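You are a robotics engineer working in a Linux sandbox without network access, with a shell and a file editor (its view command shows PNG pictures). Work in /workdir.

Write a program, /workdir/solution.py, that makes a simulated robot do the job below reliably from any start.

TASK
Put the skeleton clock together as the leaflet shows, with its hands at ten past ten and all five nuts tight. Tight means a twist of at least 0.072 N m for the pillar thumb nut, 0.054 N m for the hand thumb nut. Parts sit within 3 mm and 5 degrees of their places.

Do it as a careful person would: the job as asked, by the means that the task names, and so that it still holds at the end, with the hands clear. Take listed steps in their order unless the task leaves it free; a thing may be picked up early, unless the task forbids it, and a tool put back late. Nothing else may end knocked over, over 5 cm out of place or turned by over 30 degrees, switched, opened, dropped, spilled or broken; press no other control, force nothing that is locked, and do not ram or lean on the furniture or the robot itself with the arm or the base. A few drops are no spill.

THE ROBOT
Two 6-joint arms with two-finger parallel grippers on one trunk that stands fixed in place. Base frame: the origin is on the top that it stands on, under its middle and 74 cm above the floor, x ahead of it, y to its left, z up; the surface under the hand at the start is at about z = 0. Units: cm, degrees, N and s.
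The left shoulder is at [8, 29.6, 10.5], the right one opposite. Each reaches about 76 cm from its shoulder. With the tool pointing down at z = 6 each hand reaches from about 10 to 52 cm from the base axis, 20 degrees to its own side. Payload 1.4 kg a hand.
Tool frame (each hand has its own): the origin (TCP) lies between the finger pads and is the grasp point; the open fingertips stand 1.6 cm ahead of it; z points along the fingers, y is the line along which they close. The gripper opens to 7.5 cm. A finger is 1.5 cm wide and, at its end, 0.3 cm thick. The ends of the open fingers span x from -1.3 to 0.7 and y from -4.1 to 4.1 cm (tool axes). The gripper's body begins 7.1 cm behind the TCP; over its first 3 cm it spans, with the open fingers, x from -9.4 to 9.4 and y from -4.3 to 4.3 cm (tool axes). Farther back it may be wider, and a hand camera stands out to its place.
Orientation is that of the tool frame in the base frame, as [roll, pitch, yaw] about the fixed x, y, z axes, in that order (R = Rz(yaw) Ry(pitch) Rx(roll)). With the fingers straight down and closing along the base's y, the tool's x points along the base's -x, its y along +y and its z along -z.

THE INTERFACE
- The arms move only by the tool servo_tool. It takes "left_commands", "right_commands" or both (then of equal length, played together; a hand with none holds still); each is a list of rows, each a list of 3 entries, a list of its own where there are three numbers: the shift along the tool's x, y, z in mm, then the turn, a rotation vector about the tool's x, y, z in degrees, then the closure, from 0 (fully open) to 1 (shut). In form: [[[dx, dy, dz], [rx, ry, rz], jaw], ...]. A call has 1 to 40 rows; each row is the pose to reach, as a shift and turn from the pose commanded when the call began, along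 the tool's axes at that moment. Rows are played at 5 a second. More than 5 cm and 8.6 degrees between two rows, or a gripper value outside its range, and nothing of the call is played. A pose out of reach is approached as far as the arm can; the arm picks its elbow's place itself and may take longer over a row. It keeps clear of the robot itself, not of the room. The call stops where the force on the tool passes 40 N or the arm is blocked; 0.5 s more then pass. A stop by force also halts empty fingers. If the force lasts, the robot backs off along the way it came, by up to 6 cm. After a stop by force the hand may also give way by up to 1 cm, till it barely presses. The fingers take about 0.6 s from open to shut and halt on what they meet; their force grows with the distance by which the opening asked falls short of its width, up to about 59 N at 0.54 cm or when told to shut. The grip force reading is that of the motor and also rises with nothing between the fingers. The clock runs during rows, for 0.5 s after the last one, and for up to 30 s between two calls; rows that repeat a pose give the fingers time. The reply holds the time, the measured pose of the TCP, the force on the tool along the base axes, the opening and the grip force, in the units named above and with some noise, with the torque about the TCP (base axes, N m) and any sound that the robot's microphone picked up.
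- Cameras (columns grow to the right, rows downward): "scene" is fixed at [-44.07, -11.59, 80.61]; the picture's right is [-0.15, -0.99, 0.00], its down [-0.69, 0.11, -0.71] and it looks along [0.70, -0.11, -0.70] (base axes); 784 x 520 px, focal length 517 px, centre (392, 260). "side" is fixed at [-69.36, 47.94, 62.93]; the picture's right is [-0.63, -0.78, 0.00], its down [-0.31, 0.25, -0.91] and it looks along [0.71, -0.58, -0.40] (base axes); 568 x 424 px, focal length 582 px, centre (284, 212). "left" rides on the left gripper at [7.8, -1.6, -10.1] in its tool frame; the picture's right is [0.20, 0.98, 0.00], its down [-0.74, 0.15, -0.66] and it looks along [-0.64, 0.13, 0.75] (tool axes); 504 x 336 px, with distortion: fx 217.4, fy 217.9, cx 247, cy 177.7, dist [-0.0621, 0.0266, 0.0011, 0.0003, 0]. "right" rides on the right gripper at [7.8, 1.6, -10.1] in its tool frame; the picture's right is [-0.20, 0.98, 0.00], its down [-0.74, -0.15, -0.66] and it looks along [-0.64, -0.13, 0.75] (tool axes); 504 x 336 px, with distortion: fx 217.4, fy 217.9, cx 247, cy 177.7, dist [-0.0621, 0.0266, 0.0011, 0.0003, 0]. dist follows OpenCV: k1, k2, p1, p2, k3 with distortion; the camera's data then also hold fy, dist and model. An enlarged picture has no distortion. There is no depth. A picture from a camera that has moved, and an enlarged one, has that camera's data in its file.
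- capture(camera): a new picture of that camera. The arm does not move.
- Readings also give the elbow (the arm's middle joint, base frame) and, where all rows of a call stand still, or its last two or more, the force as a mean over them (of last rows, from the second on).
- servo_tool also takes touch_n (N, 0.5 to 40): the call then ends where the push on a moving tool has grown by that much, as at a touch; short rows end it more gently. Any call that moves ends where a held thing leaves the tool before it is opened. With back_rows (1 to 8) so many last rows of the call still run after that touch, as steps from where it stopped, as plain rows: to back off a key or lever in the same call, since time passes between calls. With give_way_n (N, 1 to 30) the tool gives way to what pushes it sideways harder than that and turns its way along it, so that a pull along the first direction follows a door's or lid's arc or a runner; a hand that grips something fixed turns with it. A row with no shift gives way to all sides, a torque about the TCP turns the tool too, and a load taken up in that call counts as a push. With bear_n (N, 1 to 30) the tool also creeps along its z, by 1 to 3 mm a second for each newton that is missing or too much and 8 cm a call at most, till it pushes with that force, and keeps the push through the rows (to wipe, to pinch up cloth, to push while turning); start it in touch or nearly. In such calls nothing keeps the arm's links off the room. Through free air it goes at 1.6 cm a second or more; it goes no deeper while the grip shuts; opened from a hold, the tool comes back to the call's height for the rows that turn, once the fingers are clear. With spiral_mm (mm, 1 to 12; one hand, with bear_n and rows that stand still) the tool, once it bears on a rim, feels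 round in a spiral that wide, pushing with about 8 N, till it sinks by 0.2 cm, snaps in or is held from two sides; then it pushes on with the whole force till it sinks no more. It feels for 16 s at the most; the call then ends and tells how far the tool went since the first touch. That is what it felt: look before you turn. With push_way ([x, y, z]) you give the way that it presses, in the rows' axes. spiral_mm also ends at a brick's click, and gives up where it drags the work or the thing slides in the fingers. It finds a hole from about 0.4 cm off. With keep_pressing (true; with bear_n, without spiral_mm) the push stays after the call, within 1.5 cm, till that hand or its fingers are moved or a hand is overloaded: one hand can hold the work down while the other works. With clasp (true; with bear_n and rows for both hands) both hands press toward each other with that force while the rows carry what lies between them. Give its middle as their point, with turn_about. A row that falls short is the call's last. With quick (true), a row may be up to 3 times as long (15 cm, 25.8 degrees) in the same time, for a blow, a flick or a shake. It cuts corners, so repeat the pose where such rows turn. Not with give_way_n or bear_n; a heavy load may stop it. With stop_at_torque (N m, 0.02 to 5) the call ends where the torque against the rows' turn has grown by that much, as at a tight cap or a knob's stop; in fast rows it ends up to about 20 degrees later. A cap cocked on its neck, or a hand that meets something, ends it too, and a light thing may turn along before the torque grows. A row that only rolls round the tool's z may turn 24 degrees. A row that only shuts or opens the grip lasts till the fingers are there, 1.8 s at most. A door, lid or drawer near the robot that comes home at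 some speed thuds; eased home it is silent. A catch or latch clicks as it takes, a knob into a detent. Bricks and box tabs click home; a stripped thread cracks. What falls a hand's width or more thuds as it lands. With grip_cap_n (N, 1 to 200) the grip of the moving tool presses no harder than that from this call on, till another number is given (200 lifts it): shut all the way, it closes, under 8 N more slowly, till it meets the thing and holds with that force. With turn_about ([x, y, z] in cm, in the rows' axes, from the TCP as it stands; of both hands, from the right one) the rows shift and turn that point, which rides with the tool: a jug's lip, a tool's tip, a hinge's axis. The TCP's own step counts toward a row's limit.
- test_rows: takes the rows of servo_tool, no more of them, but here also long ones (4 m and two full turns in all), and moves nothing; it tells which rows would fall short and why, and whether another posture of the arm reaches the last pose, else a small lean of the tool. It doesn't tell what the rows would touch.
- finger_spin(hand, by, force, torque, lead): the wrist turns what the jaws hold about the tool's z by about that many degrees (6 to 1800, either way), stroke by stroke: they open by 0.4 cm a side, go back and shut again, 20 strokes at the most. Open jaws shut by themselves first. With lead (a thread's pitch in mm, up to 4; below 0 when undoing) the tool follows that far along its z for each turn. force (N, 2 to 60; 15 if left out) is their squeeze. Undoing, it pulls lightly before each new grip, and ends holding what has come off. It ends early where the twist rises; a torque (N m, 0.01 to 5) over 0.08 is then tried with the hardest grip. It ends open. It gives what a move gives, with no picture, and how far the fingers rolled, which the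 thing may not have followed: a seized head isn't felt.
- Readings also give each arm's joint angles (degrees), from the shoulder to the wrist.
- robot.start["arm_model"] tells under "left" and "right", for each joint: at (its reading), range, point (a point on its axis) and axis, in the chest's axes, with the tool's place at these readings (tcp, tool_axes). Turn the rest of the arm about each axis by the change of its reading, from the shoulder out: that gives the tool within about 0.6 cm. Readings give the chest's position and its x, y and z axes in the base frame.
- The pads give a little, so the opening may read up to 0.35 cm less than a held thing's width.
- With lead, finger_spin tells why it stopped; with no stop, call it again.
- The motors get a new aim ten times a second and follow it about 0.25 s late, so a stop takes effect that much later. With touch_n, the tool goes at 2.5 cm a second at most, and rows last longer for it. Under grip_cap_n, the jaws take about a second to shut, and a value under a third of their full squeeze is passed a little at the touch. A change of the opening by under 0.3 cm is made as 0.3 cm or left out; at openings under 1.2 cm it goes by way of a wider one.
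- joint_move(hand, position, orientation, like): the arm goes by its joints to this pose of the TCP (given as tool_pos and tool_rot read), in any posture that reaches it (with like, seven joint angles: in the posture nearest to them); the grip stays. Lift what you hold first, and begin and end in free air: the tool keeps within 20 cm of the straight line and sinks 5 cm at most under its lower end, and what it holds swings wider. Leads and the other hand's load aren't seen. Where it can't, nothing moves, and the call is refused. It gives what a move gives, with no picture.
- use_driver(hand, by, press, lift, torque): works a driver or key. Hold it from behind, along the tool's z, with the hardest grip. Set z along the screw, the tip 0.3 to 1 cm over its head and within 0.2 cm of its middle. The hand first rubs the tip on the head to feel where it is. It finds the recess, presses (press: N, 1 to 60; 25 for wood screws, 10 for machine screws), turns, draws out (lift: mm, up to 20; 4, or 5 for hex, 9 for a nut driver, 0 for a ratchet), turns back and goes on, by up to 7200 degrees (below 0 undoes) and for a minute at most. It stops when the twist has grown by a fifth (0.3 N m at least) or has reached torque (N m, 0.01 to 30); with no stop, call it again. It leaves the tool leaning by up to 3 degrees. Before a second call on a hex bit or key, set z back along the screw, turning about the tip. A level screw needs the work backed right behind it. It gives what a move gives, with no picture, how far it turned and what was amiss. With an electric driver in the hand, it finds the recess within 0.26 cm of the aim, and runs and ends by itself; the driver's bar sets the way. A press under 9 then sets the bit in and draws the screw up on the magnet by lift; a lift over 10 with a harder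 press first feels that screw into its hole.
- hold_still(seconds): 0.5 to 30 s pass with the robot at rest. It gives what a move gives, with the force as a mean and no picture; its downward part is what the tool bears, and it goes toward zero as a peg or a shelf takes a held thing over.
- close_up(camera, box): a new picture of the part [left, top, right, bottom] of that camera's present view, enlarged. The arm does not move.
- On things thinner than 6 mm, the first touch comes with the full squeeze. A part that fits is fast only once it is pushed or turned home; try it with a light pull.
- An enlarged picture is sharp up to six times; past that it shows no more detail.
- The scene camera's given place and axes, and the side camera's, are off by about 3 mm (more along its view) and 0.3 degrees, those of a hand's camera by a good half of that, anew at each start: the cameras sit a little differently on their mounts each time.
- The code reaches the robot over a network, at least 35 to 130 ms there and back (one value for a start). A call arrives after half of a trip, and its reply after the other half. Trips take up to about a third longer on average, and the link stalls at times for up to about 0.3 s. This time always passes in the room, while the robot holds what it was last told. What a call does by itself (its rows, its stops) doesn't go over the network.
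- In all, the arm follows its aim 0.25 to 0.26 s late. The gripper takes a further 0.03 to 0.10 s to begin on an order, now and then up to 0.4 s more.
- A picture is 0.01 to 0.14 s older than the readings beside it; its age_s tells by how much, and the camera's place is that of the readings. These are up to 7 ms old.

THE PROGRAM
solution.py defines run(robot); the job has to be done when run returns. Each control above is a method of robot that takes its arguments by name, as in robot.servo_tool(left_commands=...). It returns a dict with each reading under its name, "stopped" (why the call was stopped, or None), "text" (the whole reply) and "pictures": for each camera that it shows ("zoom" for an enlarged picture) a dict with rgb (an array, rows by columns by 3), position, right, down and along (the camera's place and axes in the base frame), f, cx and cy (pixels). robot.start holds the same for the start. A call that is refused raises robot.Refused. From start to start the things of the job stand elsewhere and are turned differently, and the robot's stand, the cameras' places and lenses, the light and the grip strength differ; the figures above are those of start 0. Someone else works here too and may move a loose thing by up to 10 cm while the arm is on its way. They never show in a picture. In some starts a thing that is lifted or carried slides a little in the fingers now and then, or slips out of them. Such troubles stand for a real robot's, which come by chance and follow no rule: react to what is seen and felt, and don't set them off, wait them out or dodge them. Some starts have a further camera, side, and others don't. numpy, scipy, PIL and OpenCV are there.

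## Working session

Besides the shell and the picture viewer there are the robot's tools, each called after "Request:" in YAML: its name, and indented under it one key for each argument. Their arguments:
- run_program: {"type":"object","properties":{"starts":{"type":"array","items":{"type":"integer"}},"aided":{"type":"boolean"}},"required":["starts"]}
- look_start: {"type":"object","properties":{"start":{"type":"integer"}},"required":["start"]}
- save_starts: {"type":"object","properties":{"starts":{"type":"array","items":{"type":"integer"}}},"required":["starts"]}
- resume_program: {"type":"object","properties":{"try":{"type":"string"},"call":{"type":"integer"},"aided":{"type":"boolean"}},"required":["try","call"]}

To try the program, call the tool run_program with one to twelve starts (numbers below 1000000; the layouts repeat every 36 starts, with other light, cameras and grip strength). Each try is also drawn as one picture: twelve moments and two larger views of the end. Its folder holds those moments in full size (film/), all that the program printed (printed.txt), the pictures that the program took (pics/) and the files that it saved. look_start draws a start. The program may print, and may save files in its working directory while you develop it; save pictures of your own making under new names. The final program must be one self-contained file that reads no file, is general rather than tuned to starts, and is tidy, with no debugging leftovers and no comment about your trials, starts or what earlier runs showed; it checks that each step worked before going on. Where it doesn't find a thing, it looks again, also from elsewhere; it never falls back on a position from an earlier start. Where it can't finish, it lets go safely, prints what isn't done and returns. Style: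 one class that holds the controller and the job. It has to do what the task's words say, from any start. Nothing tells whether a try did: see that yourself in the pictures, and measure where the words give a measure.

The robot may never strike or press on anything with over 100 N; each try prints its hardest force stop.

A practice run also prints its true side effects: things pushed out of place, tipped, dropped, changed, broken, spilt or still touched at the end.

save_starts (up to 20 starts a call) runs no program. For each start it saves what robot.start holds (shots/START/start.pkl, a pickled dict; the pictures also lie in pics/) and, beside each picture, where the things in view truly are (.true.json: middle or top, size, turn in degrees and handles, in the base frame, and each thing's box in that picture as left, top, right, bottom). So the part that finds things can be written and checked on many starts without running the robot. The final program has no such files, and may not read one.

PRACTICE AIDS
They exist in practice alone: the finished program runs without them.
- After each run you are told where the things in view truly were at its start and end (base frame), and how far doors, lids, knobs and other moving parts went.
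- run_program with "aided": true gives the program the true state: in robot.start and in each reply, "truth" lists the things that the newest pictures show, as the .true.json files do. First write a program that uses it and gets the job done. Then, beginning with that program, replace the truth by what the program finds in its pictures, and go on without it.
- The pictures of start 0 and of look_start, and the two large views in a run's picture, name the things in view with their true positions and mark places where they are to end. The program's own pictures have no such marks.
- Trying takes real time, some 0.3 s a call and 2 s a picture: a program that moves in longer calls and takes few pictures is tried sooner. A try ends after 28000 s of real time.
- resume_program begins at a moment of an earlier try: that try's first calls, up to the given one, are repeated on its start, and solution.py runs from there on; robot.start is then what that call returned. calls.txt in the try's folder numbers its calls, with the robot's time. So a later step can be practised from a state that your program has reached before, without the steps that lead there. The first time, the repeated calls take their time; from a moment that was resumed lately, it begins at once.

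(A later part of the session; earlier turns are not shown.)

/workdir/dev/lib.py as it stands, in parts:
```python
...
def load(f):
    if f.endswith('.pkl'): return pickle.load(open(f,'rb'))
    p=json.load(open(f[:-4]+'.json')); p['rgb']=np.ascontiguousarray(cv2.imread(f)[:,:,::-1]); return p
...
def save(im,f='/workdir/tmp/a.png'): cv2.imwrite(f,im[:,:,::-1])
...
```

Request:
run_program:
  starts: [132,133,134,135,136,137,138,139,140,141,142,143]

```text
start 132: the program ran to its end; ended at 2253 s after 2275 calls; force stops 0; side effects: none; picture: runs/049_start132/film.png
truly, at the start (base frame, cm): clock backboard middle [29.8, 18.2, 6.3], turned 102.0 degrees; mainspring barrel middle [15.3, 30.4, 1.9], turned -155.0 degrees; large clock wheel middle [33.4, 59.6, 1.8], turned -80.0 degrees; copper clock wheel middle [11.1, 53.4, 1.9], turned 174.0 degrees; escape wheel middle [43.3, 38.1, 2.2], turned -87.0 degrees; clock anchor middle [46.6, 45.9, 2.2], turned 29.0 degrees; clock front plate middle [12.0, -1.3, 1.2], turned 90.0 degrees; cannon pinion middle [3.5, 43.1, 1.4], turned 157.0 degrees; minute wheel middle [32.2, 33.3, 1.7], turned 82.0 degrees; hour wheel middle [38.9, 51.7, 2.1], turned 162.0 degrees; clock dial middle [21.8, -33.4, 1.3], turned -147.0 degrees; hour hand middle [23.1, -13.4, 0.4], turned -52.0 degrees; minute hand middle [52.1, -28.1, 0.4], turned -136.0 degrees; pillar thumb nut middle [37.9, 5.1, 0.5], turned -65.0 degrees; pillar thumb nut middle [36.3, -5.1, 0.5], turned 99.0 degrees; pillar thumb nut middle [30.1, -16.6, 0.5], turned 114.0 degrees
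truly, at the end (base frame, cm): clock backboard middle [30.0, 18.2, 6.3], turned 102.0 degrees; mainspring barrel middle [31.4, 15.3, 4.0], turned -95.0 degrees; large clock wheel middle [30.0, 18.2, 4.4], turned -156.0 degrees; copper clock wheel middle [28.1, 20.6, 4.5], turned 53.0 degrees; escape wheel middle [26.5, 18.4, 4.8], turned -107.0 degrees; clock anchor middle [26.9, 16.4, 4.8], turned 103.0 degrees; clock front plate middle [30.0, 18.3, 8.3], turned 102.0 degrees; cannon pinion middle [3.5, 43.1, 1.4], turned 157.0 degrees; minute wheel middle [30.9, 20.5, 9.0], turned 109.0 degrees; hour wheel middle [38.9, 51.7, 2.1], turned 162.0 degrees; clock dial middle [21.8, -33.4, 1.3], turned -147.0 degrees; minute hand middle [52.1, -28.1, 0.4], turned -136.0 degrees; pillar thumb nut middle [24.8, 22.2, 7.8], turned -83.0 degrees; pillar thumb nut middle [35.4, 13.1, 7.8], turned 59.0 degrees; pillar thumb nut middle [26.9, 12.4, 7.8], turned 111.0 degrees; hand thumb nut middle [48.6, -18.3, 0.5], turned -38.0 degrees
Stopped: the arm was stopped on its way down.
Not done: cannon pinion, hour wheel, dial, hour hand, minute hand, hand nut.

start 133: the program ran to its end; ended at 56 s after 82 calls; force stops 0; side effects: none; picture: runs/049_start133/film.png
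truly, at the start (base frame, cm): clock backboard middle [30.4, -7.6, 6.3], turned -1.0 degrees; mainspring barrel middle [42.1, 30.0, 2.0], turned 131.0 degrees; large clock wheel middle [31.8, 35.6, 1.8], turned 162.0 degrees; copper clock wheel middle [46.5, 16.8, 1.9], turned -80.0 degrees; escape wheel middle [34.0, 3.6, 2.2], turned -75.0 degrees; clock anchor middle [14.2, 28.0, 2.2], turned -106.0 degrees; clock front plate middle [24.4, -25.1, 1.2], turned 11.0 degrees; cannon pinion middle [8.1, -3.7, 1.4], turned 4.0 degrees; minute wheel middle [44.8, 1.6, 0.7], turned -146.0 degrees; hour wheel middle [28.8, 26.1, 2.1], turned 8.0 degrees; clock dial middle [15.5, -48.7, 1.3], turned -51.0 degrees; hour hand middle [51.0, -39.4, 0.4], turned -22.0 degrees; minute hand middle [32.1, -55.4, 0.4], turned -171.0 degrees; pillar thumb nut middle [39.1, -19.9, 0.5], turned 45.0 degrees; pillar thumb nut middle [43.7, -17.8, 0.5], turned -148.0 degrees; pillar thumb nut middle [40.1, -36.6, 0.5], turned -109.0 degrees
truly, at the end (base frame, cm): clock backboard middle [30.4, -7.6, 6.3], turned -1.0 degrees; mainspring barrel middle [42.1, 30.0, 2.0], turned 131.0 degrees; large clock wheel middle [31.8, 35.6, 1.8], turned 162.0 degrees; copper clock wheel middle [46.5, 16.8, 1.9], turned -80.0 degrees; escape wheel middle [34.0, 3.6, 2.2], turned -75.0 degrees; clock anchor middle [14.2, 28.0, 2.2], turned -106.0 degrees; clock front plate middle [24.4, -25.1, 1.2], turned 11.0 degrees; cannon pinion middle [8.1, -3.7, 1.4], turned 4.0 degrees; minute wheel middle [44.8, 1.6, 0.7], turned -146.0 degrees; hour wheel middle [28.8, 26.1, 2.1], turned 8.0 degrees; clock dial middle [15.5, -48.7, 1.3], turned -51.0 degrees; minute hand middle [32.1, -55.4, 0.4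], turned -171.0 degrees; tuning dial middle [28.8, 59.5, 1.3], turned -90.0 degrees; terminal thumb nut middle [38.3, 59.0, 0.6], turned -90.0 degrees; wheel peg board middle [33.3, 17.0, 1.0], turned -90.0 degrees
Stopped: the backboard and the leaflet were not found.
Not done: barrel, large wheel, copper wheel, anchor, escape wheel, front plate, pillar nut 1, pillar nut 2, pillar nut 3, pillar nut 4, minute wheel, cannon pinion, hour wheel, dial, hour hand, minute hand, hand nut.

start 134: the program ran to its end; ended at 2524 s after 1379 calls; force stops 0; side effects: none; picture: runs/049_start134/film.png
truly, at the start (base frame, cm): clock backboard middle [40.2, 3.0, 6.3], turned -171.0 degrees; mainspring barrel middle [11.7, 2.6, 1.4], turned 149.0 degrees; large clock wheel middle [21.5, 41.6, 1.8], turned -105.0 degrees; copper clock wheel middle [21.3, 15.6, 2.9], turned -165.0 degrees; escape wheel middle [21.8, 3.5, 2.2], turned -84.0 degrees; clock anchor middle [31.1, 19.8, 3.2], turned -143.0 degrees; clock front plate middle [25.5, -19.3, 1.2], turned -98.0 degrees; cannon pinion middle [29.3, 43.0, 1.4], turned -16.0 degrees; minute wheel middle [16.8, 23.3, 1.4], turned -143.0 degrees; hour wheel middle [38.6, 22.5, 2.1], turned -110.0 degrees; clock dial middle [24.3, -40.4, 1.3], turned 13.0 degrees; hour hand middle [35.9, -33.1, 0.4], turned -121.0 degrees; minute hand middle [56.9, -40.5, 0.4], turned -162.0 degrees; pillar thumb nut middle [45.2, -8.5, 0.5], turned 103.0 degrees; pillar thumb nut middle [42.8, -12.9, 0.5], turned -2.0 degrees; pillar thumb nut middle [49.3, -10.2, 0.5], turned -172.0 degrees
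truly, at the end (base frame, cm): clock backboard middle [40.3, 3.0, 6.3], turned -171.0 degrees; mainspring barrel middle [43.4, 4.3, 4.0], turned -141.0 degrees; large clock wheel middle [40.4, 3.0, 4.4], turned 164.0 degrees; copper clock wheel middle [37.8, 1.3, 4.5], turned 155.0 degrees; escape wheel middle [40.0, -0.4, 4.8], turned -90.0 degrees; clock anchor middle [42.0, -0.1, 4.8], turned -171.0 degrees; clock front plate middle [40.3, 3.0, 8.3], turned -171.0 degrees; cannon pinion middle [40.3, 3.0, 9.7], turned -81.0 degrees; minute wheel middle [38.1, 4.1, 9.0], turned 67.0 degrees; hour wheel middle [40.3, 3.0, 9.8], turned -131.0 degrees; clock dial middle [40.3, 3.0, 8.7], turned -171.0 degrees; hour hand middle [41.6, 2.3, 10.5], turned -116.0 degrees; minute hand middle [38.5, 1.5, 11.2], turned 128.0 degrees; pillar thumb nut middle [45.9, -0.4, 7.8], turned 86.0 degrees; pillar thumb nut middle [45.8, 8.1, 7.8], turned -23.0 degrees; pillar thumb nut middle [36.0, -2.0, 7.8], turned -170.0 degrees
The clock is put together, with its nuts tight.

start 135: the program ran to its end; ended at 2379 s after 1200 calls; force stops 0; side effects: none; picture: runs/049_start135/film.png
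truly, at the start (base frame, cm): clock backboard middle [22.4, 4.8, 6.3], turned -91.0 degrees; mainspring barrel middle [5.8, 9.3, 1.4], turned -158.0 degrees; large clock wheel middle [39.8, 13.1, 1.8], turned -159.0 degrees; copper clock wheel middle [30.2, 24.4, 2.9], turned 34.0 degrees; escape wheel middle [37.7, 2.4, 2.2], turned 79.0 degrees; clock anchor middle [31.1, 32.3, 3.2], turned 93.0 degrees; clock front plate middle [14.9, -16.7, 1.2], turned -86.0 degrees; cannon pinion middle [42.3, 25.4, 1.4], turned 97.0 degrees; minute wheel middle [26.9, 49.2, 0.7], turned 78.0 degrees; hour wheel middle [0.9, 41.4, 1.1], turned 175.0 degrees; clock dial middle [24.8, -36.7, 1.3], turned 10.0 degrees; hour hand middle [36.2, -29.2, 0.4], turned -17.0 degrees; minute hand middle [50.0, -30.9, 0.4], turned 161.0 degrees; pillar thumb nut middle [31.2, -8.8, 0.5], turned 42.0 degrees; pillar thumb nut middle [35.2, -7.9, 0.5], turned -157.0 degrees; pillar thumb nut middle [36.9, -13.4, 0.5], turned 177.0 degrees
truly, at the end (base frame, cm): clock backboard middle [22.5, 4.8, 6.3], turned -91.0 degrees; mainspring barrel middle [21.7, 8.1, 4.0], turned 172.0 degrees; large clock wheel middle [22.5, 4.8, 4.4], turned 169.0 degrees; copper clock wheel middle [23.7, 2.1, 4.5], turned 3.0 degrees; escape wheel middle [25.8, 3.9, 4.8], turned 108.0 degrees; clock anchor middle [25.8, 6.0, 4.8], turned -91.0 degrees; clock front plate middle [22.4, 4.9, 8.3], turned -91.0 degrees; cannon pinion middle [22.4, 4.9, 9.7], turned 37.0 degrees; minute wheel middle [21.0, 3.0, 9.0], turned -60.0 degrees; hour wheel middle [22.4, 4.9, 9.8], turned -84.0 degrees; clock dial middle [22.4, 4.9, 8.7], turned -91.0 degrees; hour hand middle [23.2, 6.2, 10.5], turned -34.0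 degrees; minute hand middle [23.5, 2.7, 11.2], turned -153.0 degrees; pillar thumb nut middle [26.6, -0.2, 7.8], turned 34.0 degrees; pillar thumb nut middle [26.7, 9.8, 7.8], turned 160.0 degrees; pillar thumb nut middle [18.2, -1.3, 7.8], turned -162.0 degrees
The clock is put together, with its nuts tight.

start 136: the program ran to its end; ended at 2266 s after 1191 calls; force stops 0; side effects: none; picture: runs/049_start136/film.png
truly, at the start (base frame, cm): clock backboard middle [23.0, -13.7, 6.3], turned 98.0 degrees; mainspring barrel middle [-0.8, 10.2, 1.4], turned -122.0 degrees; large clock wheel middle [7.7, -7.9, 1.8], turned 149.0 degrees; copper clock wheel middle [43.5, 8.3, 1.9], turned -71.0 degrees; escape wheel middle [38.9, -18.9, 2.2], turned 12.0 degrees; clock anchor middle [34.6, 30.2, 2.2], turned 135.0 degrees; clock front plate middle [21.4, -33.6, 1.2], turned -82.0 degrees; cannon pinion middle [35.5, -12.6, 1.4], turned -130.0 degrees; minute wheel middle [40.8, -11.6, 0.7], turned -169.0 degrees; hour wheel middle [32.4, 12.1, 2.1], turned 16.0 degrees; clock dial middle [19.8, -63.7, 1.3], turned -29.0 degrees; hour hand middle [37.0, -50.5, 0.4], turned -120.0 degrees; minute hand middle [50.8, -53.4, 0.4], turned -165.0 degrees; pillar thumb nut middle [30.0, -39.0, 0.5], turned 124.0 degrees; pillar thumb nut middle [30.2, -27.3, 0.5], turned 119.0 degrees; pillar thumb nut middle [43.4, -31.2, 0.5], turned 13.0 degrees
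truly, at the end (base frame, cm): clock backboard middle [23.0, -13.7, 6.3], turned 98.0 degrees; mainspring barrel middle [24.2, -16.8, 4.0], turned -104.0 degrees; copper clock wheel middle [21.3, -11.3, 4.5], turned -106.0 degrees; escape wheel middle [19.6, -13.3, 4.8], turned -10.0 degrees; clock anchor middle [19.9, -15.4, 4.8], turned 98.0 degrees; clock front plate middle [23.0, -13.8, 8.3], turned 98.0 degrees; cannon pinion middle [23.0, -13.7, 9.7], turned -138.0 degrees; minute wheel middle [24.1, -11.6, 9.0], turned -149.0 degrees; hour wheel middle [23.0, -13.8, 9.8], turned -6.0 degrees; clock dial middle [23.0, -13.8, 8.7], turned 98.0 degrees; hour hand middle [22.3, -15.1, 10.5], turned 154.0 degrees; minute hand middle [21.6, -11.8, 11.3], turned 38.0 degrees; pillar thumb nut middle [19.6, -19.3, 7.8], turned 124.0 degrees; pillar thumb nut middle [18.1, -9.4, 7.8], turned 172.0 degrees; pillar thumb nut middle [26.3, -7.0, 7.8], turned 88.0 degrees; pillar thumb nut middle [28.0, -19.3, 7.8], turned 53.0 degrees
The clock is put together, with its nuts tight.

start 137: the program ran to its end; ended at 2531 s after 1342 calls; force stops 0; side effects: none; picture: runs/049_start137/film.png
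truly, at the start (base frame, cm): clock backboard middle [23.6, 0.8, 6.3], turned -87.0 degrees; mainspring barrel middle [28.9, 42.1, 1.4], turned 93.0 degrees; large clock wheel middle [44.9, 16.7, 2.8], turned -33.0 degrees; copper clock wheel middle [40.5, -7.2, 1.9], turned 45.0 degrees; escape wheel middle [36.0, 38.7, 2.2], turned -107.0 degrees; clock anchor middle [43.6, 6.8, 2.2], turned 34.0 degrees; clock front plate middle [23.4, -20.2, 1.2], turned -47.0 degrees; cannon pinion middle [25.4, 29.0, 1.4], turned -176.0 degrees; minute wheel middle [24.0, 14.1, 0.7], turned -111.0 degrees; hour wheel middle [33.0, 28.5, 2.1], turned -143.0 degrees; clock dial middle [27.1, -38.0, 1.3], turned -27.0 degrees; hour hand middle [53.4, -33.6, 0.4], turned -149.0 degrees; minute hand middle [52.8, -48.0, 0.4], turned -148.0 degrees; pillar thumb nut middle [47.5, -12.1, 0.5], turned 33.0 degrees; pillar thumb nut middle [36.3, 0.6, 0.5], turned -166.0 degrees; pillar thumb nut middle [44.3, -19.0, 0.5], turned -35.0 degrees
truly, at the end (base frame, cm): clock backboard middle [23.6, 0.8, 6.3], turned -87.0 degrees; mainspring barrel middle [22.7, 4.0, 4.0], turned -9.0 degrees; large clock wheel middle [23.7, 0.8, 4.4], turned -75.0 degrees; copper clock wheel middle [25.1, -1.8, 4.5], turned 52.0 degrees; escape wheel middle [27.0, 0.0, 4.8], turned -108.0 degrees; clock anchor middle [26.9, 2.2, 4.8], turned -87.0 degrees; clock front plate middle [23.6, 0.8, 8.3], turned -87.0 degrees; cannon pinion middle [23.6, 0.8, 9.7], turned 108.0 degrees; minute wheel middle [22.3, -1.2, 9.0], turned -94.0 degrees; hour wheel middle [23.6, 0.7, 9.8], turned 118.0 degrees; clock dial middle [23.6, 0.7, 8.7], turned -87.0 degrees; hour hand middle [24.4, 1.9, 10.5],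 turned -32.0 degrees; minute hand middle [24.9, -1.2, 11.3], turned -146.0 degrees; pillar thumb nut middle [27.6, 6.0, 7.8], turned 46.0 degrees; pillar thumb nut middle [28.1, -4.0, 7.8], turned -25.0 degrees; hand thumb nut middle [23.6, 0.8, 12.4], turned -49.0 degrees
The clock is put together, with its nuts tight.

start 138: the program ran to its end; ended at 2344 s after 1172 calls; force stops 0; side effects: none; picture: runs/049_start138/film.png
truly, at the start (base frame, cm): clock backboard middle [33.3, 13.6, 6.3], turned -88.0 degrees; mainspring barrel middle [45.0, 38.0, 2.2], turned -91.0 degrees; large clock wheel middle [15.1, 21.7, 1.8], turned -27.0 degrees; copper clock wheel middle [34.5, -6.4, 1.9], turned 24.0 degrees; escape wheel middle [46.6, 16.5, 2.2], turned 60.0 degrees; clock anchor middle [32.0, 56.8, 2.2], turned -123.0 degrees; clock front plate middle [16.1, -6.3, 1.2], turned 136.0 degrees; cannon pinion middle [49.9, 24.3, 1.4], turned -8.0 degrees; minute wheel middle [19.4, 45.0, 0.7], turned -132.0 degrees; hour wheel middle [43.9, 47.1, 2.1], turned -106.0 degrees; clock dial middle [21.7, -27.8, 1.3], turned 98.0 degrees; hour hand middle [45.5, -25.0, 0.4], turned 132.0 degrees; minute hand middle [56.5, -30.8, 0.4], turned -143.0 degrees; pillar thumb nut middle [29.2, 0.8, 0.5], turned 173.0 degrees; pillar thumb nut middle [42.1, -2.4, 0.5], turned -88.0 degrees; pillar thumb nut middle [34.0, -17.1, 0.5], turned 96.0 degrees
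truly, at the end (base frame, cm): clock backboard middle [33.4, 13.6, 6.3], turned -89.0 degrees; mainspring barrel middle [32.5, 16.8, 4.0], turned -163.0 degrees; large clock wheel middle [33.4, 13.6, 4.4], turned -26.0 degrees; copper clock wheel middle [34.8, 10.9, 4.5], turned 26.0 degrees; escape wheel middle [36.8, 12.8, 4.8], turned 59.0 degrees; clock anchor middle [36.7, 14.9, 4.8], turned -88.0 degrees; clock front plate middle [33.4, 13.6, 8.3], turned -89.0 degrees; cannon pinion middle [33.4, 13.6, 9.7], turned -37.0 degrees; minute wheel middle [32.0, 11.6, 9.0], turned 168.0 degrees; hour wheel middle [33.4, 13.6, 9.8], turned -119.0 degrees; clock dial middle [33.4, 13.6, 8.7], turned -89.0 degrees; hour hand middle [34.2, 14.8, 10.5], turned -34.0 degrees; minute hand middle [34.7, 11.6, 11.2], turned -149.0 degrees; pillar thumb nut middle [37.5, 18.7, 7.8], turned -175.0 degrees; pillar thumb nut middle [37.8, 8.7, 7.8], turned -88.0 degrees; pillar thumb nut middle [29.1, 19.7, 7.8], turned 118.0 degrees
The clock is put together, with its nuts tight.

start 139: the program ran to its end; ended at 2397 s after 1513 calls; force stops 0; side effects: none; picture: runs/049_start139/film.png
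truly, at the start (base frame, cm): clock backboard middle [27.1, -6.7, 6.3], turned -79.0 degrees; mainspring barrel middle [44.0, 11.5, 2.4], turned 96.0 degrees; large clock wheel middle [50.1, 23.6, 1.8], turned -63.0 degrees; copper clock wheel middle [36.9, 18.8, 2.9], turned -54.0 degrees; escape wheel middle [37.7, 12.3, 3.2], turned 125.0 degrees; clock anchor middle [46.7, -4.4, 2.2], turned -105.0 degrees; clock front plate middle [28.1, -28.0, 1.2], turned -106.0 degrees; cannon pinion middle [6.9, 18.1, 1.4], turned 124.0 degrees; minute wheel middle [39.6, 25.9, 1.7], turned 72.0 degrees; hour wheel middle [16.7, 22.3, 1.1], turned -110.0 degrees; clock dial middle [26.2, -45.8, 1.3], turned 3.0 degrees; hour hand middle [37.2, -42.2, 0.4], turned -46.0 degrees; minute hand middle [32.3, -57.7, 0.4], turned -129.0 degrees; pillar thumb nut middle [47.4, -14.3, 0.5], turned 48.0 degrees; pillar thumb nut middle [44.2, -27.6, 0.5], turned 90.0 degrees; pillar thumb nut middle [39.5, -27.3, 0.5], turned 91.0 degrees
truly, at the end (base frame, cm): clock backboard middle [27.1, -6.7, 6.3], turned -79.0 degrees; mainspring barrel middle [25.7, -3.8, 4.0], turned 62.0 degrees; large clock wheel middle [27.1, -6.8, 4.4], turned -111.0 degrees; copper clock wheel middle [28.9, -9.1, 4.5], turned -73.0 degrees; escape wheel middle [30.5, -7.0, 4.8], turned 122.0 degrees; clock anchor middle [30.1, -5.0, 4.8], turned -79.0 degrees; clock front plate middle [27.0, -6.7, 8.3], turned -78.0 degrees; cannon pinion middle [27.1, -6.7, 9.7], turned 2.0 degrees; minute wheel middle [26.1, -8.9, 9.0], turned -7.0 degrees; hour wheel middle [27.0, -6.7, 9.8], turned -144.0 degrees; clock dial middle [27.0, -6.7, 8.7], turned -78.0 degrees; hour hand middle [27.6, -5.3,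 10.5], turned -24.0 degrees; minute hand middle [28.7, -8.5, 11.2], turned -138.0 degrees; pillar thumb nut middle [24.2, -13.7, 7.8], turned 67.0 degrees; pillar thumb nut middle [32.2, -10.8, 7.8], turned 112.0 degrees; pillar thumb nut middle [30.2, -1.0, 7.8], turned 118.0 degrees
The clock is put together, with its nuts tight.

start 140: the program ran to its end; ended at 2323 s after 1278 calls; force stops 0; side effects: none; picture: runs/049_start140/film.png
truly, at the start (base frame, cm): clock backboard middle [37.6, -26.2, 6.3], turned 11.0 degrees; mainspring barrel middle [37.6, 3.5, 2.4], turned 104.0 degrees; large clock wheel middle [14.2, -24.3, 1.8], turned -5.0 degrees; copper clock wheel middle [29.8, -5.6, 2.9], turned -93.0 degrees; escape wheel middle [37.6, -4.5, 3.2], turned -63.0 degrees; clock anchor middle [12.2, -8.6, 2.2], turned -8.0 degrees; clock front plate middle [25.4, -44.6, 1.2], turned -99.0 degrees; cannon pinion middle [51.5, -12.2, 1.4], turned 52.0 degrees; minute wheel middle [12.1, 9.3, 0.7], turned 5.0 degrees; hour wheel middle [33.2, 14.2, 1.1], turned 63.0 degrees; clock dial middle [10.2, -61.4, 1.3], turned -75.0 degrees; hour hand middle [35.4, -66.8, 0.4], turned 144.0 degrees; minute hand middle [44.2, -78.7, 0.4], turned -104.0 degrees; pillar thumb nut middle [48.3, -37.9, 0.5], turned -33.0 degrees; pillar thumb nut middle [43.4, -51.9, 0.5], turned -82.0 degrees; pillar thumb nut middle [47.5, -41.9, 0.5], turned -59.0 degrees
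truly, at the end (base frame, cm): clock backboard middle [37.6, -26.1, 6.3], turned 11.0 degrees; mainspring barrel middle [34.6, -27.5, 4.0], turned 85.0 degrees; large clock wheel middle [37.7, -26.1, 4.4], turned 135.0 degrees; copper clock wheel middle [40.0, -24.3, 4.5], turned -127.0 degrees; escape wheel middle [37.9, -22.7, 4.8], turned -55.0 degrees; clock anchor middle [35.8, -23.1, 4.8], turned 11.0 degrees; clock front plate middle [37.6, -26.1, 8.3], turned 11.0 degrees; minute wheel middle [39.8, -27.1, 9.0], turned -89.0 degrees; hour wheel middle [37.6, -26.1, 9.8], turned -1.0 degrees; clock dial middle [37.6, -26.1, 8.7], turned 11.0 degrees; hour hand middle [36.2, -25.5, 10.5], turned 66.0 degrees; minute hand middle [39.4, -24.6, 11.3], turned -49.0 degrees; pillar thumb nut middle [41.8, -21.1, 7.8], turned -44.0 degrees; pillar thumb nut middle [32.3, -31.4, 7.8], turned -68.0 degrees; pillar thumb nut middle [32.0, -22.9, 7.8], turned -66.0 degrees; hand thumb nut middle [37.6, -26.1, 12.4], turned -62.0 degrees
The clock is put together, with its nuts tight.

start 141: the program ran to its end; ended at 2394 s after 1209 calls; force stops 0; side effects: none; picture: runs/049_start141/film.png
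truly, at the start (base frame, cm): clock backboard middle [24.9, 3.6, 6.3], turned 10.0 degrees; mainspring barrel middle [33.9, 30.1, 2.4], turned -78.0 degrees; large clock wheel middle [52.0, 31.0, 1.8], turned 98.0 degrees; copper clock wheel middle [8.7, 16.5, 1.4], turned 52.0 degrees; escape wheel middle [42.1, 11.2, 2.2], turned -137.0 degrees; clock anchor middle [31.5, -11.0, 2.2], turned -174.0 degrees; clock front plate middle [17.9, -15.9, 1.2], turned -6.0 degrees; cannon pinion middle [25.4, 37.2, 2.4], turned -31.0 degrees; minute wheel middle [40.6, 39.9, 1.2], turned 48.0 degrees; hour wheel middle [41.8, 18.0, 2.1], turned -101.0 degrees; clock dial middle [23.6, -35.5, 1.3], turned -28.0 degrees; hour hand middle [51.8, -42.3, 0.4], turned -136.0 degrees; minute hand middle [40.3, -43.5, 0.4], turned -81.0 degrees; pillar thumb nut middle [40.0, -5.9, 0.5], turned -114.0 degrees; pillar thumb nut middle [40.4, -15.5, 0.5], turned 99.0 degrees; pillar thumb nut middle [39.1, -11.9, 0.5], turned 36.0 degrees
truly, at the end (base frame, cm): clock backboard middle [24.9, 3.7, 6.3], turned 9.0 degrees; mainspring barrel middle [21.9, 2.4, 4.0], turned 157.0 degrees; large clock wheel middle [25.0, 3.7, 4.4], turned 48.0 degrees; copper clock wheel middle [27.4, 5.4, 4.5], turned -63.0 degrees; escape wheel middle [25.3, 7.1, 4.8], turned 151.0 degrees; clock anchor middle [23.2, 6.8, 4.8], turned 9.0 degrees; clock front plate middle [24.9, 3.7, 8.3], turned 9.0 degrees; cannon pinion middle [24.9, 3.7, 9.7], turned -114.0 degrees; minute wheel middle [27.0, 2.6, 9.0], turned -74.0 degrees; hour wheel middle [24.9, 3.7, 9.8], turned -119.0 degrees; clock dial middle [24.9, 3.7, 8.7], turned 9.0 degrees; hour hand middle [23.5, 4.4, 10.5], turned 64.0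 degrees; minute hand middle [26.7, 5.2, 11.2], turned -51.0 degrees; pillar thumb nut middle [19.3, 7.1, 7.8], turned -97.0 degrees; pillar thumb nut middle [31.7, 0.5, 7.8], turned 102.0 degrees; hand thumb nut middle [24.9, 3.7, 12.4], turned 122.0 degrees
The clock is put together, with its nuts tight.

start 142: the program ran to its end; ended at 2259 s after 1236 calls; force stops 0; side effects: none; picture: runs/049_start142/film.png
truly, at the start (base frame, cm): clock backboard middle [31.4, -9.6, 6.3], turned -93.0 degrees; mainspring barrel middle [42.3, 21.3, 2.4], turned -77.0 degrees; large clock wheel middle [11.2, -5.5, 1.8], turned -26.0 degrees; copper clock wheel middle [11.8, -14.2, 1.9], turned -145.0 degrees; escape wheel middle [23.9, 8.9, 3.2], turned 60.0 degrees; clock anchor middle [42.5, -25.2, 2.2], turned -112.0 degrees; clock front plate middle [19.6, -29.4, 1.2], turned 169.0 degrees; cannon pinion middle [49.9, 10.5, 1.4], turned -22.0 degrees; minute wheel middle [39.9, 11.1, 1.7], turned 54.0 degrees; hour wheel middle [12.1, 9.8, 1.1], turned 143.0 degrees; clock dial middle [16.6, -49.6, 1.3], turned -42.0 degrees; hour hand middle [47.0, -51.2, 0.4], turned -82.0 degrees; minute hand middle [35.1, -44.6, 0.4], turned -13.0 degrees; pillar thumb nut middle [44.0, -18.6, 0.5], turned -162.0 degrees; pillar thumb nut middle [47.1, -14.4, 0.5], turned -102.0 degrees; pillar thumb nut middle [38.0, -21.4, 0.5], turned -90.0 degrees
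truly, at the end (base frame, cm): clock backboard middle [31.3, -9.6, 6.3], turned -93.0 degrees; mainspring barrel middle [30.7, -6.3, 4.0], turned -157.0 degrees; large clock wheel middle [31.3, -9.6, 4.4], turned 2.0 degrees; copper clock wheel middle [32.5, -12.4, 4.5], turned -164.0 degrees; escape wheel middle [34.5, -10.7, 4.8], turned 12.0 degrees; clock anchor middle [34.7, -8.6, 4.8], turned -93.0 degrees; clock front plate middle [31.3, -9.6, 8.3], turned -93.0 degrees; cannon pinion middle [31.3, -9.6, 9.7], turned -72.0 degrees; minute wheel middle [29.8, -11.4, 9.0], turned 35.0 degrees; hour wheel middle [31.3, -9.6, 9.8], turned 75.0 degrees; clock dial middle [31.2, -9.5, 8.7], turned -93.0 degrees; hour hand middle [32.2, -8.4, 10.5], turned -38.0 degrees; minute hand middle [32.4, -11.7, 11.2], turned -153.0 degrees; pillar thumb nut middle [27.5, -3.2, 7.8], turned -141.0 degrees; pillar thumb nut middle [26.8, -15.6, 7.8], turned -116.0 degrees; pillar thumb nut middle [35.8, -4.8, 7.8], turned -52.0 degrees
The clock is put together, with its nuts tight.

start 143: the program ran to its end; ended at 2775 s after 1564 calls; force stops 0; side effects: none; picture: runs/049_start143/film.png
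truly, at the start (base frame, cm): clock backboard middle [33.6, 12.2, 6.3], turned -99.0 degrees; mainspring barrel middle [23.1, 43.2, 2.4], turned -29.0 degrees; large clock wheel middle [49.4, 35.3, 1.8], turned -43.0 degrees; copper clock wheel middle [29.1, 57.6, 1.9], turned -63.0 degrees; escape wheel middle [20.3, 19.8, 2.2], turned -62.0 degrees; clock anchor middle [34.9, 31.7, 3.2], turned -123.0 degrees; clock front plate middle [21.5, -9.5, 1.2], turned -61.0 degrees; cannon pinion middle [20.4, 36.4, 0.5], turned 91.0 degrees; minute wheel middle [54.4, 43.2, 0.7], turned -37.0 degrees; hour wheel middle [22.9, 30.5, 2.1], turned 157.0 degrees; clock dial middle [26.2, -27.9, 1.3], turned 5.0 degrees; hour hand middle [49.4, -25.1, 0.4], turned -95.0 degrees; minute hand middle [38.2, -39.5, 0.4], turned 77.0 degrees; pillar thumb nut middle [42.4, -0.6, 0.5], turned -50.0 degrees; pillar thumb nut middle [41.4, -7.8, 0.5], turned -83.0 degrees; pillar thumb nut middle [42.5, -12.6, 0.5], turned 24.0 degrees
truly, at the end (base frame, cm): clock backboard middle [33.8, 12.3, 6.3], turned -99.0 degrees; mainspring barrel middle [33.5, 15.5, 4.0], turned -158.0 degrees; large clock wheel middle [33.9, 12.2, 4.4], turned -100.0 degrees; copper clock wheel middle [34.7, 9.4, 4.5], turned -147.0 degrees; escape wheel middle [37.0, 10.8, 4.8], turned -88.0 degrees; clock anchor middle [37.3, 12.9, 4.8], turned -99.0 degrees; clock front plate middle [33.8, 12.2, 8.3], turned -99.0 degrees; cannon pinion middle [33.8, 12.3, 9.7], turned -152.0 degrees; minute wheel middle [32.1, 10.5, 9.0], turned -106.0 degrees; hour wheel middle [33.8, 12.3, 9.8], turned 135.0 degrees; clock dial middle [33.7, 12.2, 8.7], turned -99.0 degrees; hour hand middle [34.8, 13.3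, 10.5], turned -45.0 degrees; minute hand middle [34.6, 10.0, 11.2], turned -161.0 degrees; pillar thumb nut middle [38.8, 16.5, 7.8], turned -73.0 degrees; pillar thumb nut middle [37.2, 6.7, 7.8], turned -96.0 degrees; pillar thumb nut middle [28.7, 6.8, 7.8], turned -34.0 degrees
The clock is put together, with its nuts tight.
```

```bash
cd /workdir; cp solution.py tmp/solution_049.py; mkdir -p tmp/src_049; cp src/* tmp/src_049/; ls runs/049_start133 runs/049_start133/pics | head -120 | tr '\n' ' '; echo; cat runs/049_start133/calls.txt | tr '\n' ';'; ls runs/049_start134 runs/049_start134/film; ls runs | grep -E "start(25|61|97)$"
```

```text
runs/049_start133: calls.txt film film.png pics printed.txt solution.py  runs/049_start133/pics: 000_left.json 000_left.png 000_right.json 000_right.png 000_scene.json 000_scene.png 000_side.json 000_side.png 006_zoom.json 006_zoom.png 007_zoom.json 007_zoom.png 008_zoom.json 008_zoom.png 009_zoom.json 009_zoom.png 010_zoom.json 010_zoom.png 011_zoom.json 011_zoom.png 012_zoom.json 012_zoom.png 013_zoom.json 013_zoom.png 014_zoom.json 014_zoom.png 015_zoom.json 015_zoom.png 019_zoom.json 019_zoom.png 020_zoom.json 020_zoom.png 021_zoom.json 021_zoom.png 022_zoom.json 022_zoom.png 023_zoom.json 023_zoom.png 024_zoom.json 024_zoom.png 025_zoom.json 025_zoom.png 026_zoom.json 026_zoom.png 027_zoom.json 027_zoom.png 029_zoom.json 029_zoom.png 030_zoom.json 030_zoom.png 031_zoom.json 031_zoom.png 032_zoom.json 032_zoom.png 033_zoom.json 033_zoom.png 034_zoom.json 034_zoom.png 035_zoom.json 035_zoom.png 036_zoom.json 036_zoom.png 037_zoom.json 037_zoom.png 038_zoom.json 038_zoom.png 039_zoom.json 039_zoom.png 043_zoom.json 043_zoom.png 044_zoom.json 044_zoom.png 045_zoom.json 045_zoom.png 046_zoom.json 046_zoom.png 047_zoom.json 047_zoom.png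 048_zoom.json 048_zoom.png 049_zoom.json 049_zoom.png 050_zoom.json 050_zoom.png 051_zoom.json 051_zoom.png 052_zoom.json 052_zoom.png 054_zoom.json 054_zoom.png 055_zoom.json 055_zoom.png 056_zoom.json 056_zoom.png 057_zoom.json 057_zoom.png 058_zoom.json 058_zoom.png 059_zoom.json 059_zoom.png 060_zoom.json 060_zoom.png 061_zoom.json 061_zoom.png 062_zoom.json 062_zoom.png 063_zoom.json 063_zoom.png 067_zoom.json 067_zoom.png 068_zoom.json 
1 0.8 s joint_move;2 1.6 s joint_move;3 4.4 s servo_tool;4 7.2 s servo_tool;5 7.3 s close_up;6 7.5 s close_up;7 7.9 s close_up;8 8.3 s close_up;9 8.8 s close_up;10 9.2 s close_up;11 9.4 s close_up;12 9.8 s close_up;13 10.2 s close_up;14 10.5 s close_up;15 13.2 s servo_tool;16 15.6 s servo_tool;17 15.7 s close_up;18 15.9 s close_up;19 16.3 s close_up;20 16.7 s close_up;21 17.1 s close_up;22 17.5 s close_up;23 17.7 s close_up;24 18.0 s close_up;25 18.4 s close_up;26 18.8 s close_up;27 19.3 s close_up;28 19.5 s close_up;29 19.9 s close_up;30 20.3 s close_up;31 20.7 s close_up;32 21.1 s close_up;33 21.3 s close_up;34 21.7 s close_up;35 22.1 s close_up;36 22.5 s close_up;37 24.6 s servo_tool;38 26.4 s servo_tool;39 26.5 s close_up;40 26.7 s close_up;41 27.1 s close_up;42 27.5 s close_up;43 28.0 s close_up;44 28.4 s close_up;45 28.7 s close_up;46 29.1 s close_up;47 29.5 s close_up;48 29.9 s close_up;49 30.3 s close_up;50 30.5 s close_up;51 30.9 s close_up;52 31.4 s close_up;53 31.8 s close_up;54 32.2 s close_up;55 32.5 s close_up;56 32.9 s close_up;57 33.3 s close_up;58 33.7 s close_up;59 36.4 s servo_tool;60 38.8 s servo_tool;61 38.9 s close_up;62 39.2 s close_up;63 39.6 s close_up;64 40.0 s close_up;65 40.3 s close_up;66 40.8 s close_up;67 41.0 s close_up;68 41.3 s close_up;69 41.7 s close_up;70 42.1 s close_up;71 42.5 s close_up;72 42.7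 s close_up;73 43.1 s close_up;74 43.5 s close_up;75 43.9 s close_up;76 44.3 s close_up;77 44.5 s close_up;78 45.0 s close_up;79 45.4 s close_up;80 45.8 s close_up;81 50.9 s servo_tool;82 55.8 s servo_tool;runs/049_start134:
calls.txt
film
film.png
pics
printed.txt
solution.py

runs/049_start134/film:
00_0s.png
01_51s.png
02_140s.png
03_222s.png
04_355s.png
05_556s.png
06_855s.png
07_1058s.png
08_1307s.png
09_1615s.png
10_2208s.png
11_2524s.png
041_start25
```

View /workdir/runs/049_start133/film.png

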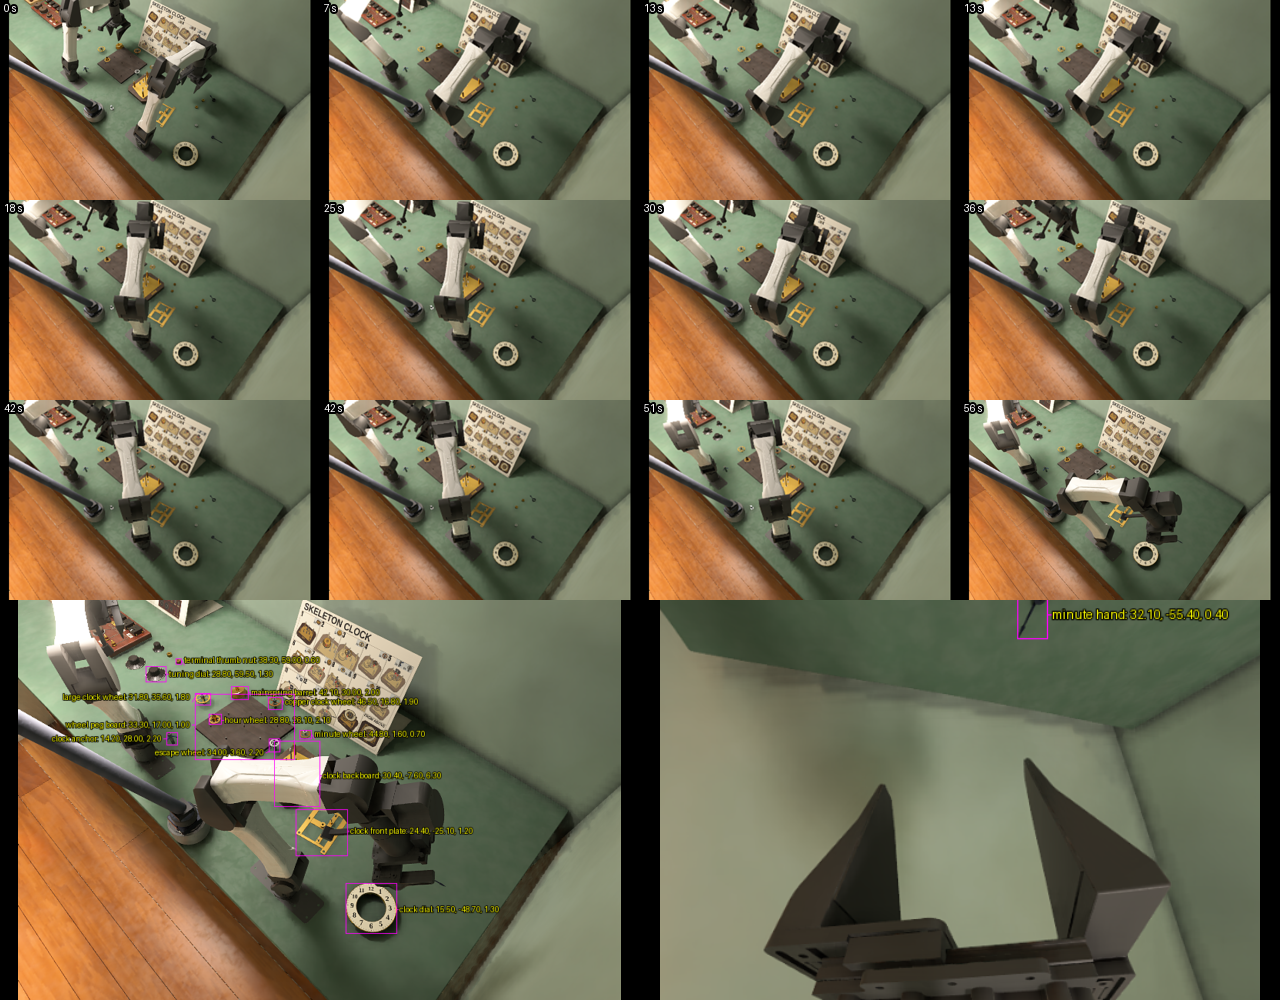

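```bash
cd /workdir; python3 - <<'E'
from PIL import Image, ImageDraw
import glob,json
d='runs/049_start133/pics/'
fs=['000_scene','000_side','006_zoom','011_zoom','019_zoom','024_zoom','030_zoom','035_zoom','043_zoom','048_zoom','054_zoom','059_zoom']
all_=sorted(f[len(d):-4] for f in glob.glob(d+'*_zoom.png'))
print(all_)
wide=[]
for f in all_:
    j=json.load(open(d+f+'.json')); 
    print(f,[round(x) for x in j['position']],round(j['f']),end=' | ')
    wide.append((j['f'],f))
sel=[f for ff,f in wide if ff<max(700,0)]
print(sel)
sel=sel[:16]
W,H=400,270
im=Image.new('RGB',(W*4,H*((len(sel)+3)//4)))
for i,f in enumerate(sel):
    p=Image.open(d+f+'.png').convert('RGB').resize((W,H)); ImageDraw.Draw(p).text((3,3),f,fill='yellow'); im.paste(p,(i%4*W,i//4*H))
im.save('tmp/v133.png')
E
grep -n "^def hunt" -A40 src/20_vision.py; grep -n "^def lattice" -A6 src/*.py; grep -n "BOARD_FACE" src/30_shapes.py
```

```text
['006_zoom', '007_zoom', '008_zoom', '009_zoom', '010_zoom', '011_zoom', '012_zoom', '013_zoom', '014_zoom', '015_zoom', '019_zoom', '020_zoom', '021_zoom', '022_zoom', '023_zoom', '024_zoom', '025_zoom', '026_zoom', '027_zoom', '029_zoom', '030_zoom', '031_zoom', '032_zoom', '033_zoom', '034_zoom', '035_zoom', '036_zoom', '037_zoom', '038_zoom', '039_zoom', '043_zoom', '044_zoom', '045_zoom', '046_zoom', '047_zoom', '048_zoom', '049_zoom', '050_zoom', '051_zoom', '052_zoom', '054_zoom', '055_zoom', '056_zoom', '057_zoom', '058_zoom', '059_zoom', '060_zoom', '061_zoom', '062_zoom', '063_zoom', '067_zoom', '068_zoom', '069_zoom', '070_zoom', '071_zoom', '072_zoom', '073_zoom', '074_zoom', '075_zoom', '077_zoom', '078_zoom', '079_zoom', '080_zoom', '081_zoom', '082_zoom', '083_zoom', '084_zoom', '085_zoom', '086_zoom', '087_zoom']
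006_zoom [-14, -60, 92] 515 | 007_zoom [-14, -60, 92] 2275 | 008_zoom [-14, -60, 92] 2233 | 009_zoom [-14, -60, 92] 2691 | 010_zoom [-14, -60, 92] 2615 | 011_zoom [-65, 129, 64] 582 | 012_zoom [-65, 129, 64] 2638 | 013_zoom [-65, 129, 64] 2830 | 014_zoom [-65, 129, 64] 2768 | 015_zoom [-65, 129, 64] 2227 | 019_zoom [-14, -60, 92] 515 | 020_zoom [-14, -60, 92] 2273 | 021_zoom [-14, -60, 92] 2339 | 022_zoom [-14, -60, 92] 2376 | 023_zoom [-14, -60, 92] 2464 | 024_zoom [-65, 129, 64] 582 | 025_zoom [-65, 129, 64] 2567 | 026_zoom [-65, 129, 64] 2830 | 027_zoom [-65, 129, 64] 2852 | 029_zoom [-65, 129, 64] 2768 | 030_zoom [20, 18, 34] 209 | 031_zoom [20, 18, 34] 697 | 032_zoom [20, 18, 34] 800 | 033_zoom [20, 18, 34] 873 | 034_zoom [20, 18, 34] 653 | 035_zoom [20, -18, 34] 209 | 036_zoom [20, -18, 34] 979 | 037_zoom [20, -18, 34] 794 | 038_zoom [20, -18, 34] 804 | 039_zoom [20, -18, 34] 531 | 043_zoom [-14, -60, 92] 515 | 044_zoom [-14, -60, 92] 2297 | 045_zoom [-14, -60, 92] 2339 | 046_zoom [-14, -60, 92] 2277 | 047_zoom [-14, -60, 92] 2459 | 048_zoom [-65, 129, 64] 582 | 049_zoom [-65, 129, 64] 2585 | 050_zoom [-65, 129, 64] 2808 | 051_zoom [-65, 129, 64] 3001 | 052_zoom [-65, 129, 64] 2227 | 054_zoom [23, 23, 35] 209 | 055_zoom [23, 23, 35] 730 | 056_zoom [23, 23, 35] 717 | 057_zoom [23, 23, 35] 678 | 058_zoom [23, 23, 35] 670 | 059_zoom [23, -23, 35] 209 | 060_zoom [23, -23, 35] 738 | 061_zoom [23, -23, 35] 659 | 062_zoom [23, -23, 35] 681 | 063_zoom [23, -23, 35] 620 | 067_zoom [-14, -60, 92] 515 | 068_zoom [-14, -60, 92] 2235 | 069_zoom [-14, -60, 92] 2339 | 070_zoom [-14, -60, 92] 1973 | 071_zoom [-14, -60, 92] 2421 | 072_zoom [-65, 129, 64] 582 | 073_zoom [-65, 129, 64] 2660 | 074_zoom [-65, 129, 64] 2808 | 075_zoom [-65, 129, 64] 3001 | 077_zoom [-65, 129, 64] 2227 |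 078_zoom [16, 15, 35] 209 | 079_zoom [16, 15, 35] 698 | 080_zoom [16, 15, 35] 807 | 081_zoom [16, 15, 35] 550 | 082_zoom [16, 15, 35] 940 | 083_zoom [16, -15, 35] 209 | 084_zoom [16, -15, 35] 987 | 085_zoom [16, -15, 35] 865 | 086_zoom [16, -15, 35] 722 | 087_zoom [16, -15, 35] 554 | ['006_zoom', '011_zoom', '019_zoom', '024_zoom', '030_zoom', '031_zoom', '034_zoom', '035_zoom', '039_zoom', '043_zoom', '048_zoom', '054_zoom', '057_zoom', '058_zoom', '059_zoom', '061_zoom', '062_zoom', '063_zoom', '067_zoom', '072_zoom', '078_zoom', '079_zoom', '081_zoom', '083_zoom', '087_zoom']
400:def hunt(views, face, places, yaws, keep):
401-    """Likely poses, well apart, of a big thing that isn't green and has this flat four-cornered face."""
402-    def on_face(u, v):
403-        return [np.array([(1 - a) * (1 - b), a * (1 - b), a * b, (1 - a) * b]) @ face for a, b in zip(u, v)]
404-
405-    def frame(margin):
406-        du, dv = margin / np.linalg.norm(face[1] - face[0]), margin / np.linalg.norm(face[3] - face[0])
407-        run, ends = np.tile(np.linspace(0.1, 0.9, 6), 2), np.repeat([0.0, 1.0], 6)
408-        return on_face(run, ends + dv * (2 * ends - 1)) + on_face(ends + du * (2 * ends - 1), run)
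409-
410-    points = np.array(frame(-1.5) + on_face([0.3, 0.7, 0.7, 0.3], [0.3, 0.3, 0.7, 0.7]) + frame(3.0))
411-    signs = np.repeat([1.0, -1.0], [28, 24])
412-    scores = np.zeros((len(yaws), len(places)))
413-    for view in views:
414-        redness = view.tones(1.5)[..., 1]
415-        foreign = np.clip((redness - np.percentile(redness, 20) - 0.17) / 0.05, -1, 1) * ~cover(view, view.hidden, 1, 1.0)
416-        for score, yaw in zip(scores, yaws):
417-            pixels = view.project(places[:, None] + points @ rz(yaw).T).astype(np.float32)
418-            score += cv2.remap(foreign.astype(np.float32), pixels, None, cv2.INTER_NEAREST) @ signs
419-    best, found = scores.max(0), []
420-    for _ in range(keep):
421-        i = best.argmax()
422-        found.append(pose(places[i], rz(yaws[scores[:, i].argmax()])))
423-        best[np.linalg.norm(places - places[i], axis=1) < 7] = -np.inf
424-    return found
src/10_geom.py:101:def lattice(x0, x1, y0, y1, step):
src/10_geom.py-102-    return np.array([(x, y, 0.0) for x in np.arange(x0, x1, step) for y in np.arange(y0, y1, step)])
src/10_geom.py-103-
src/10_geom.py-104-
src/10_geom.py-105-def skew(v):
src/10_geom.py-106-    return np.array([[0, -v[2], v[1]], [v[2], 0, -v[0]], [-v[1], v[0], 0]])
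src/10_geom.py-107-
96:BOARD_FACE = np.array([(-8.5, -7, 2.1), (8.5, -7, 2.1), (8.5, 7, 2.1), (-8.5, 7, 2.1)])
```

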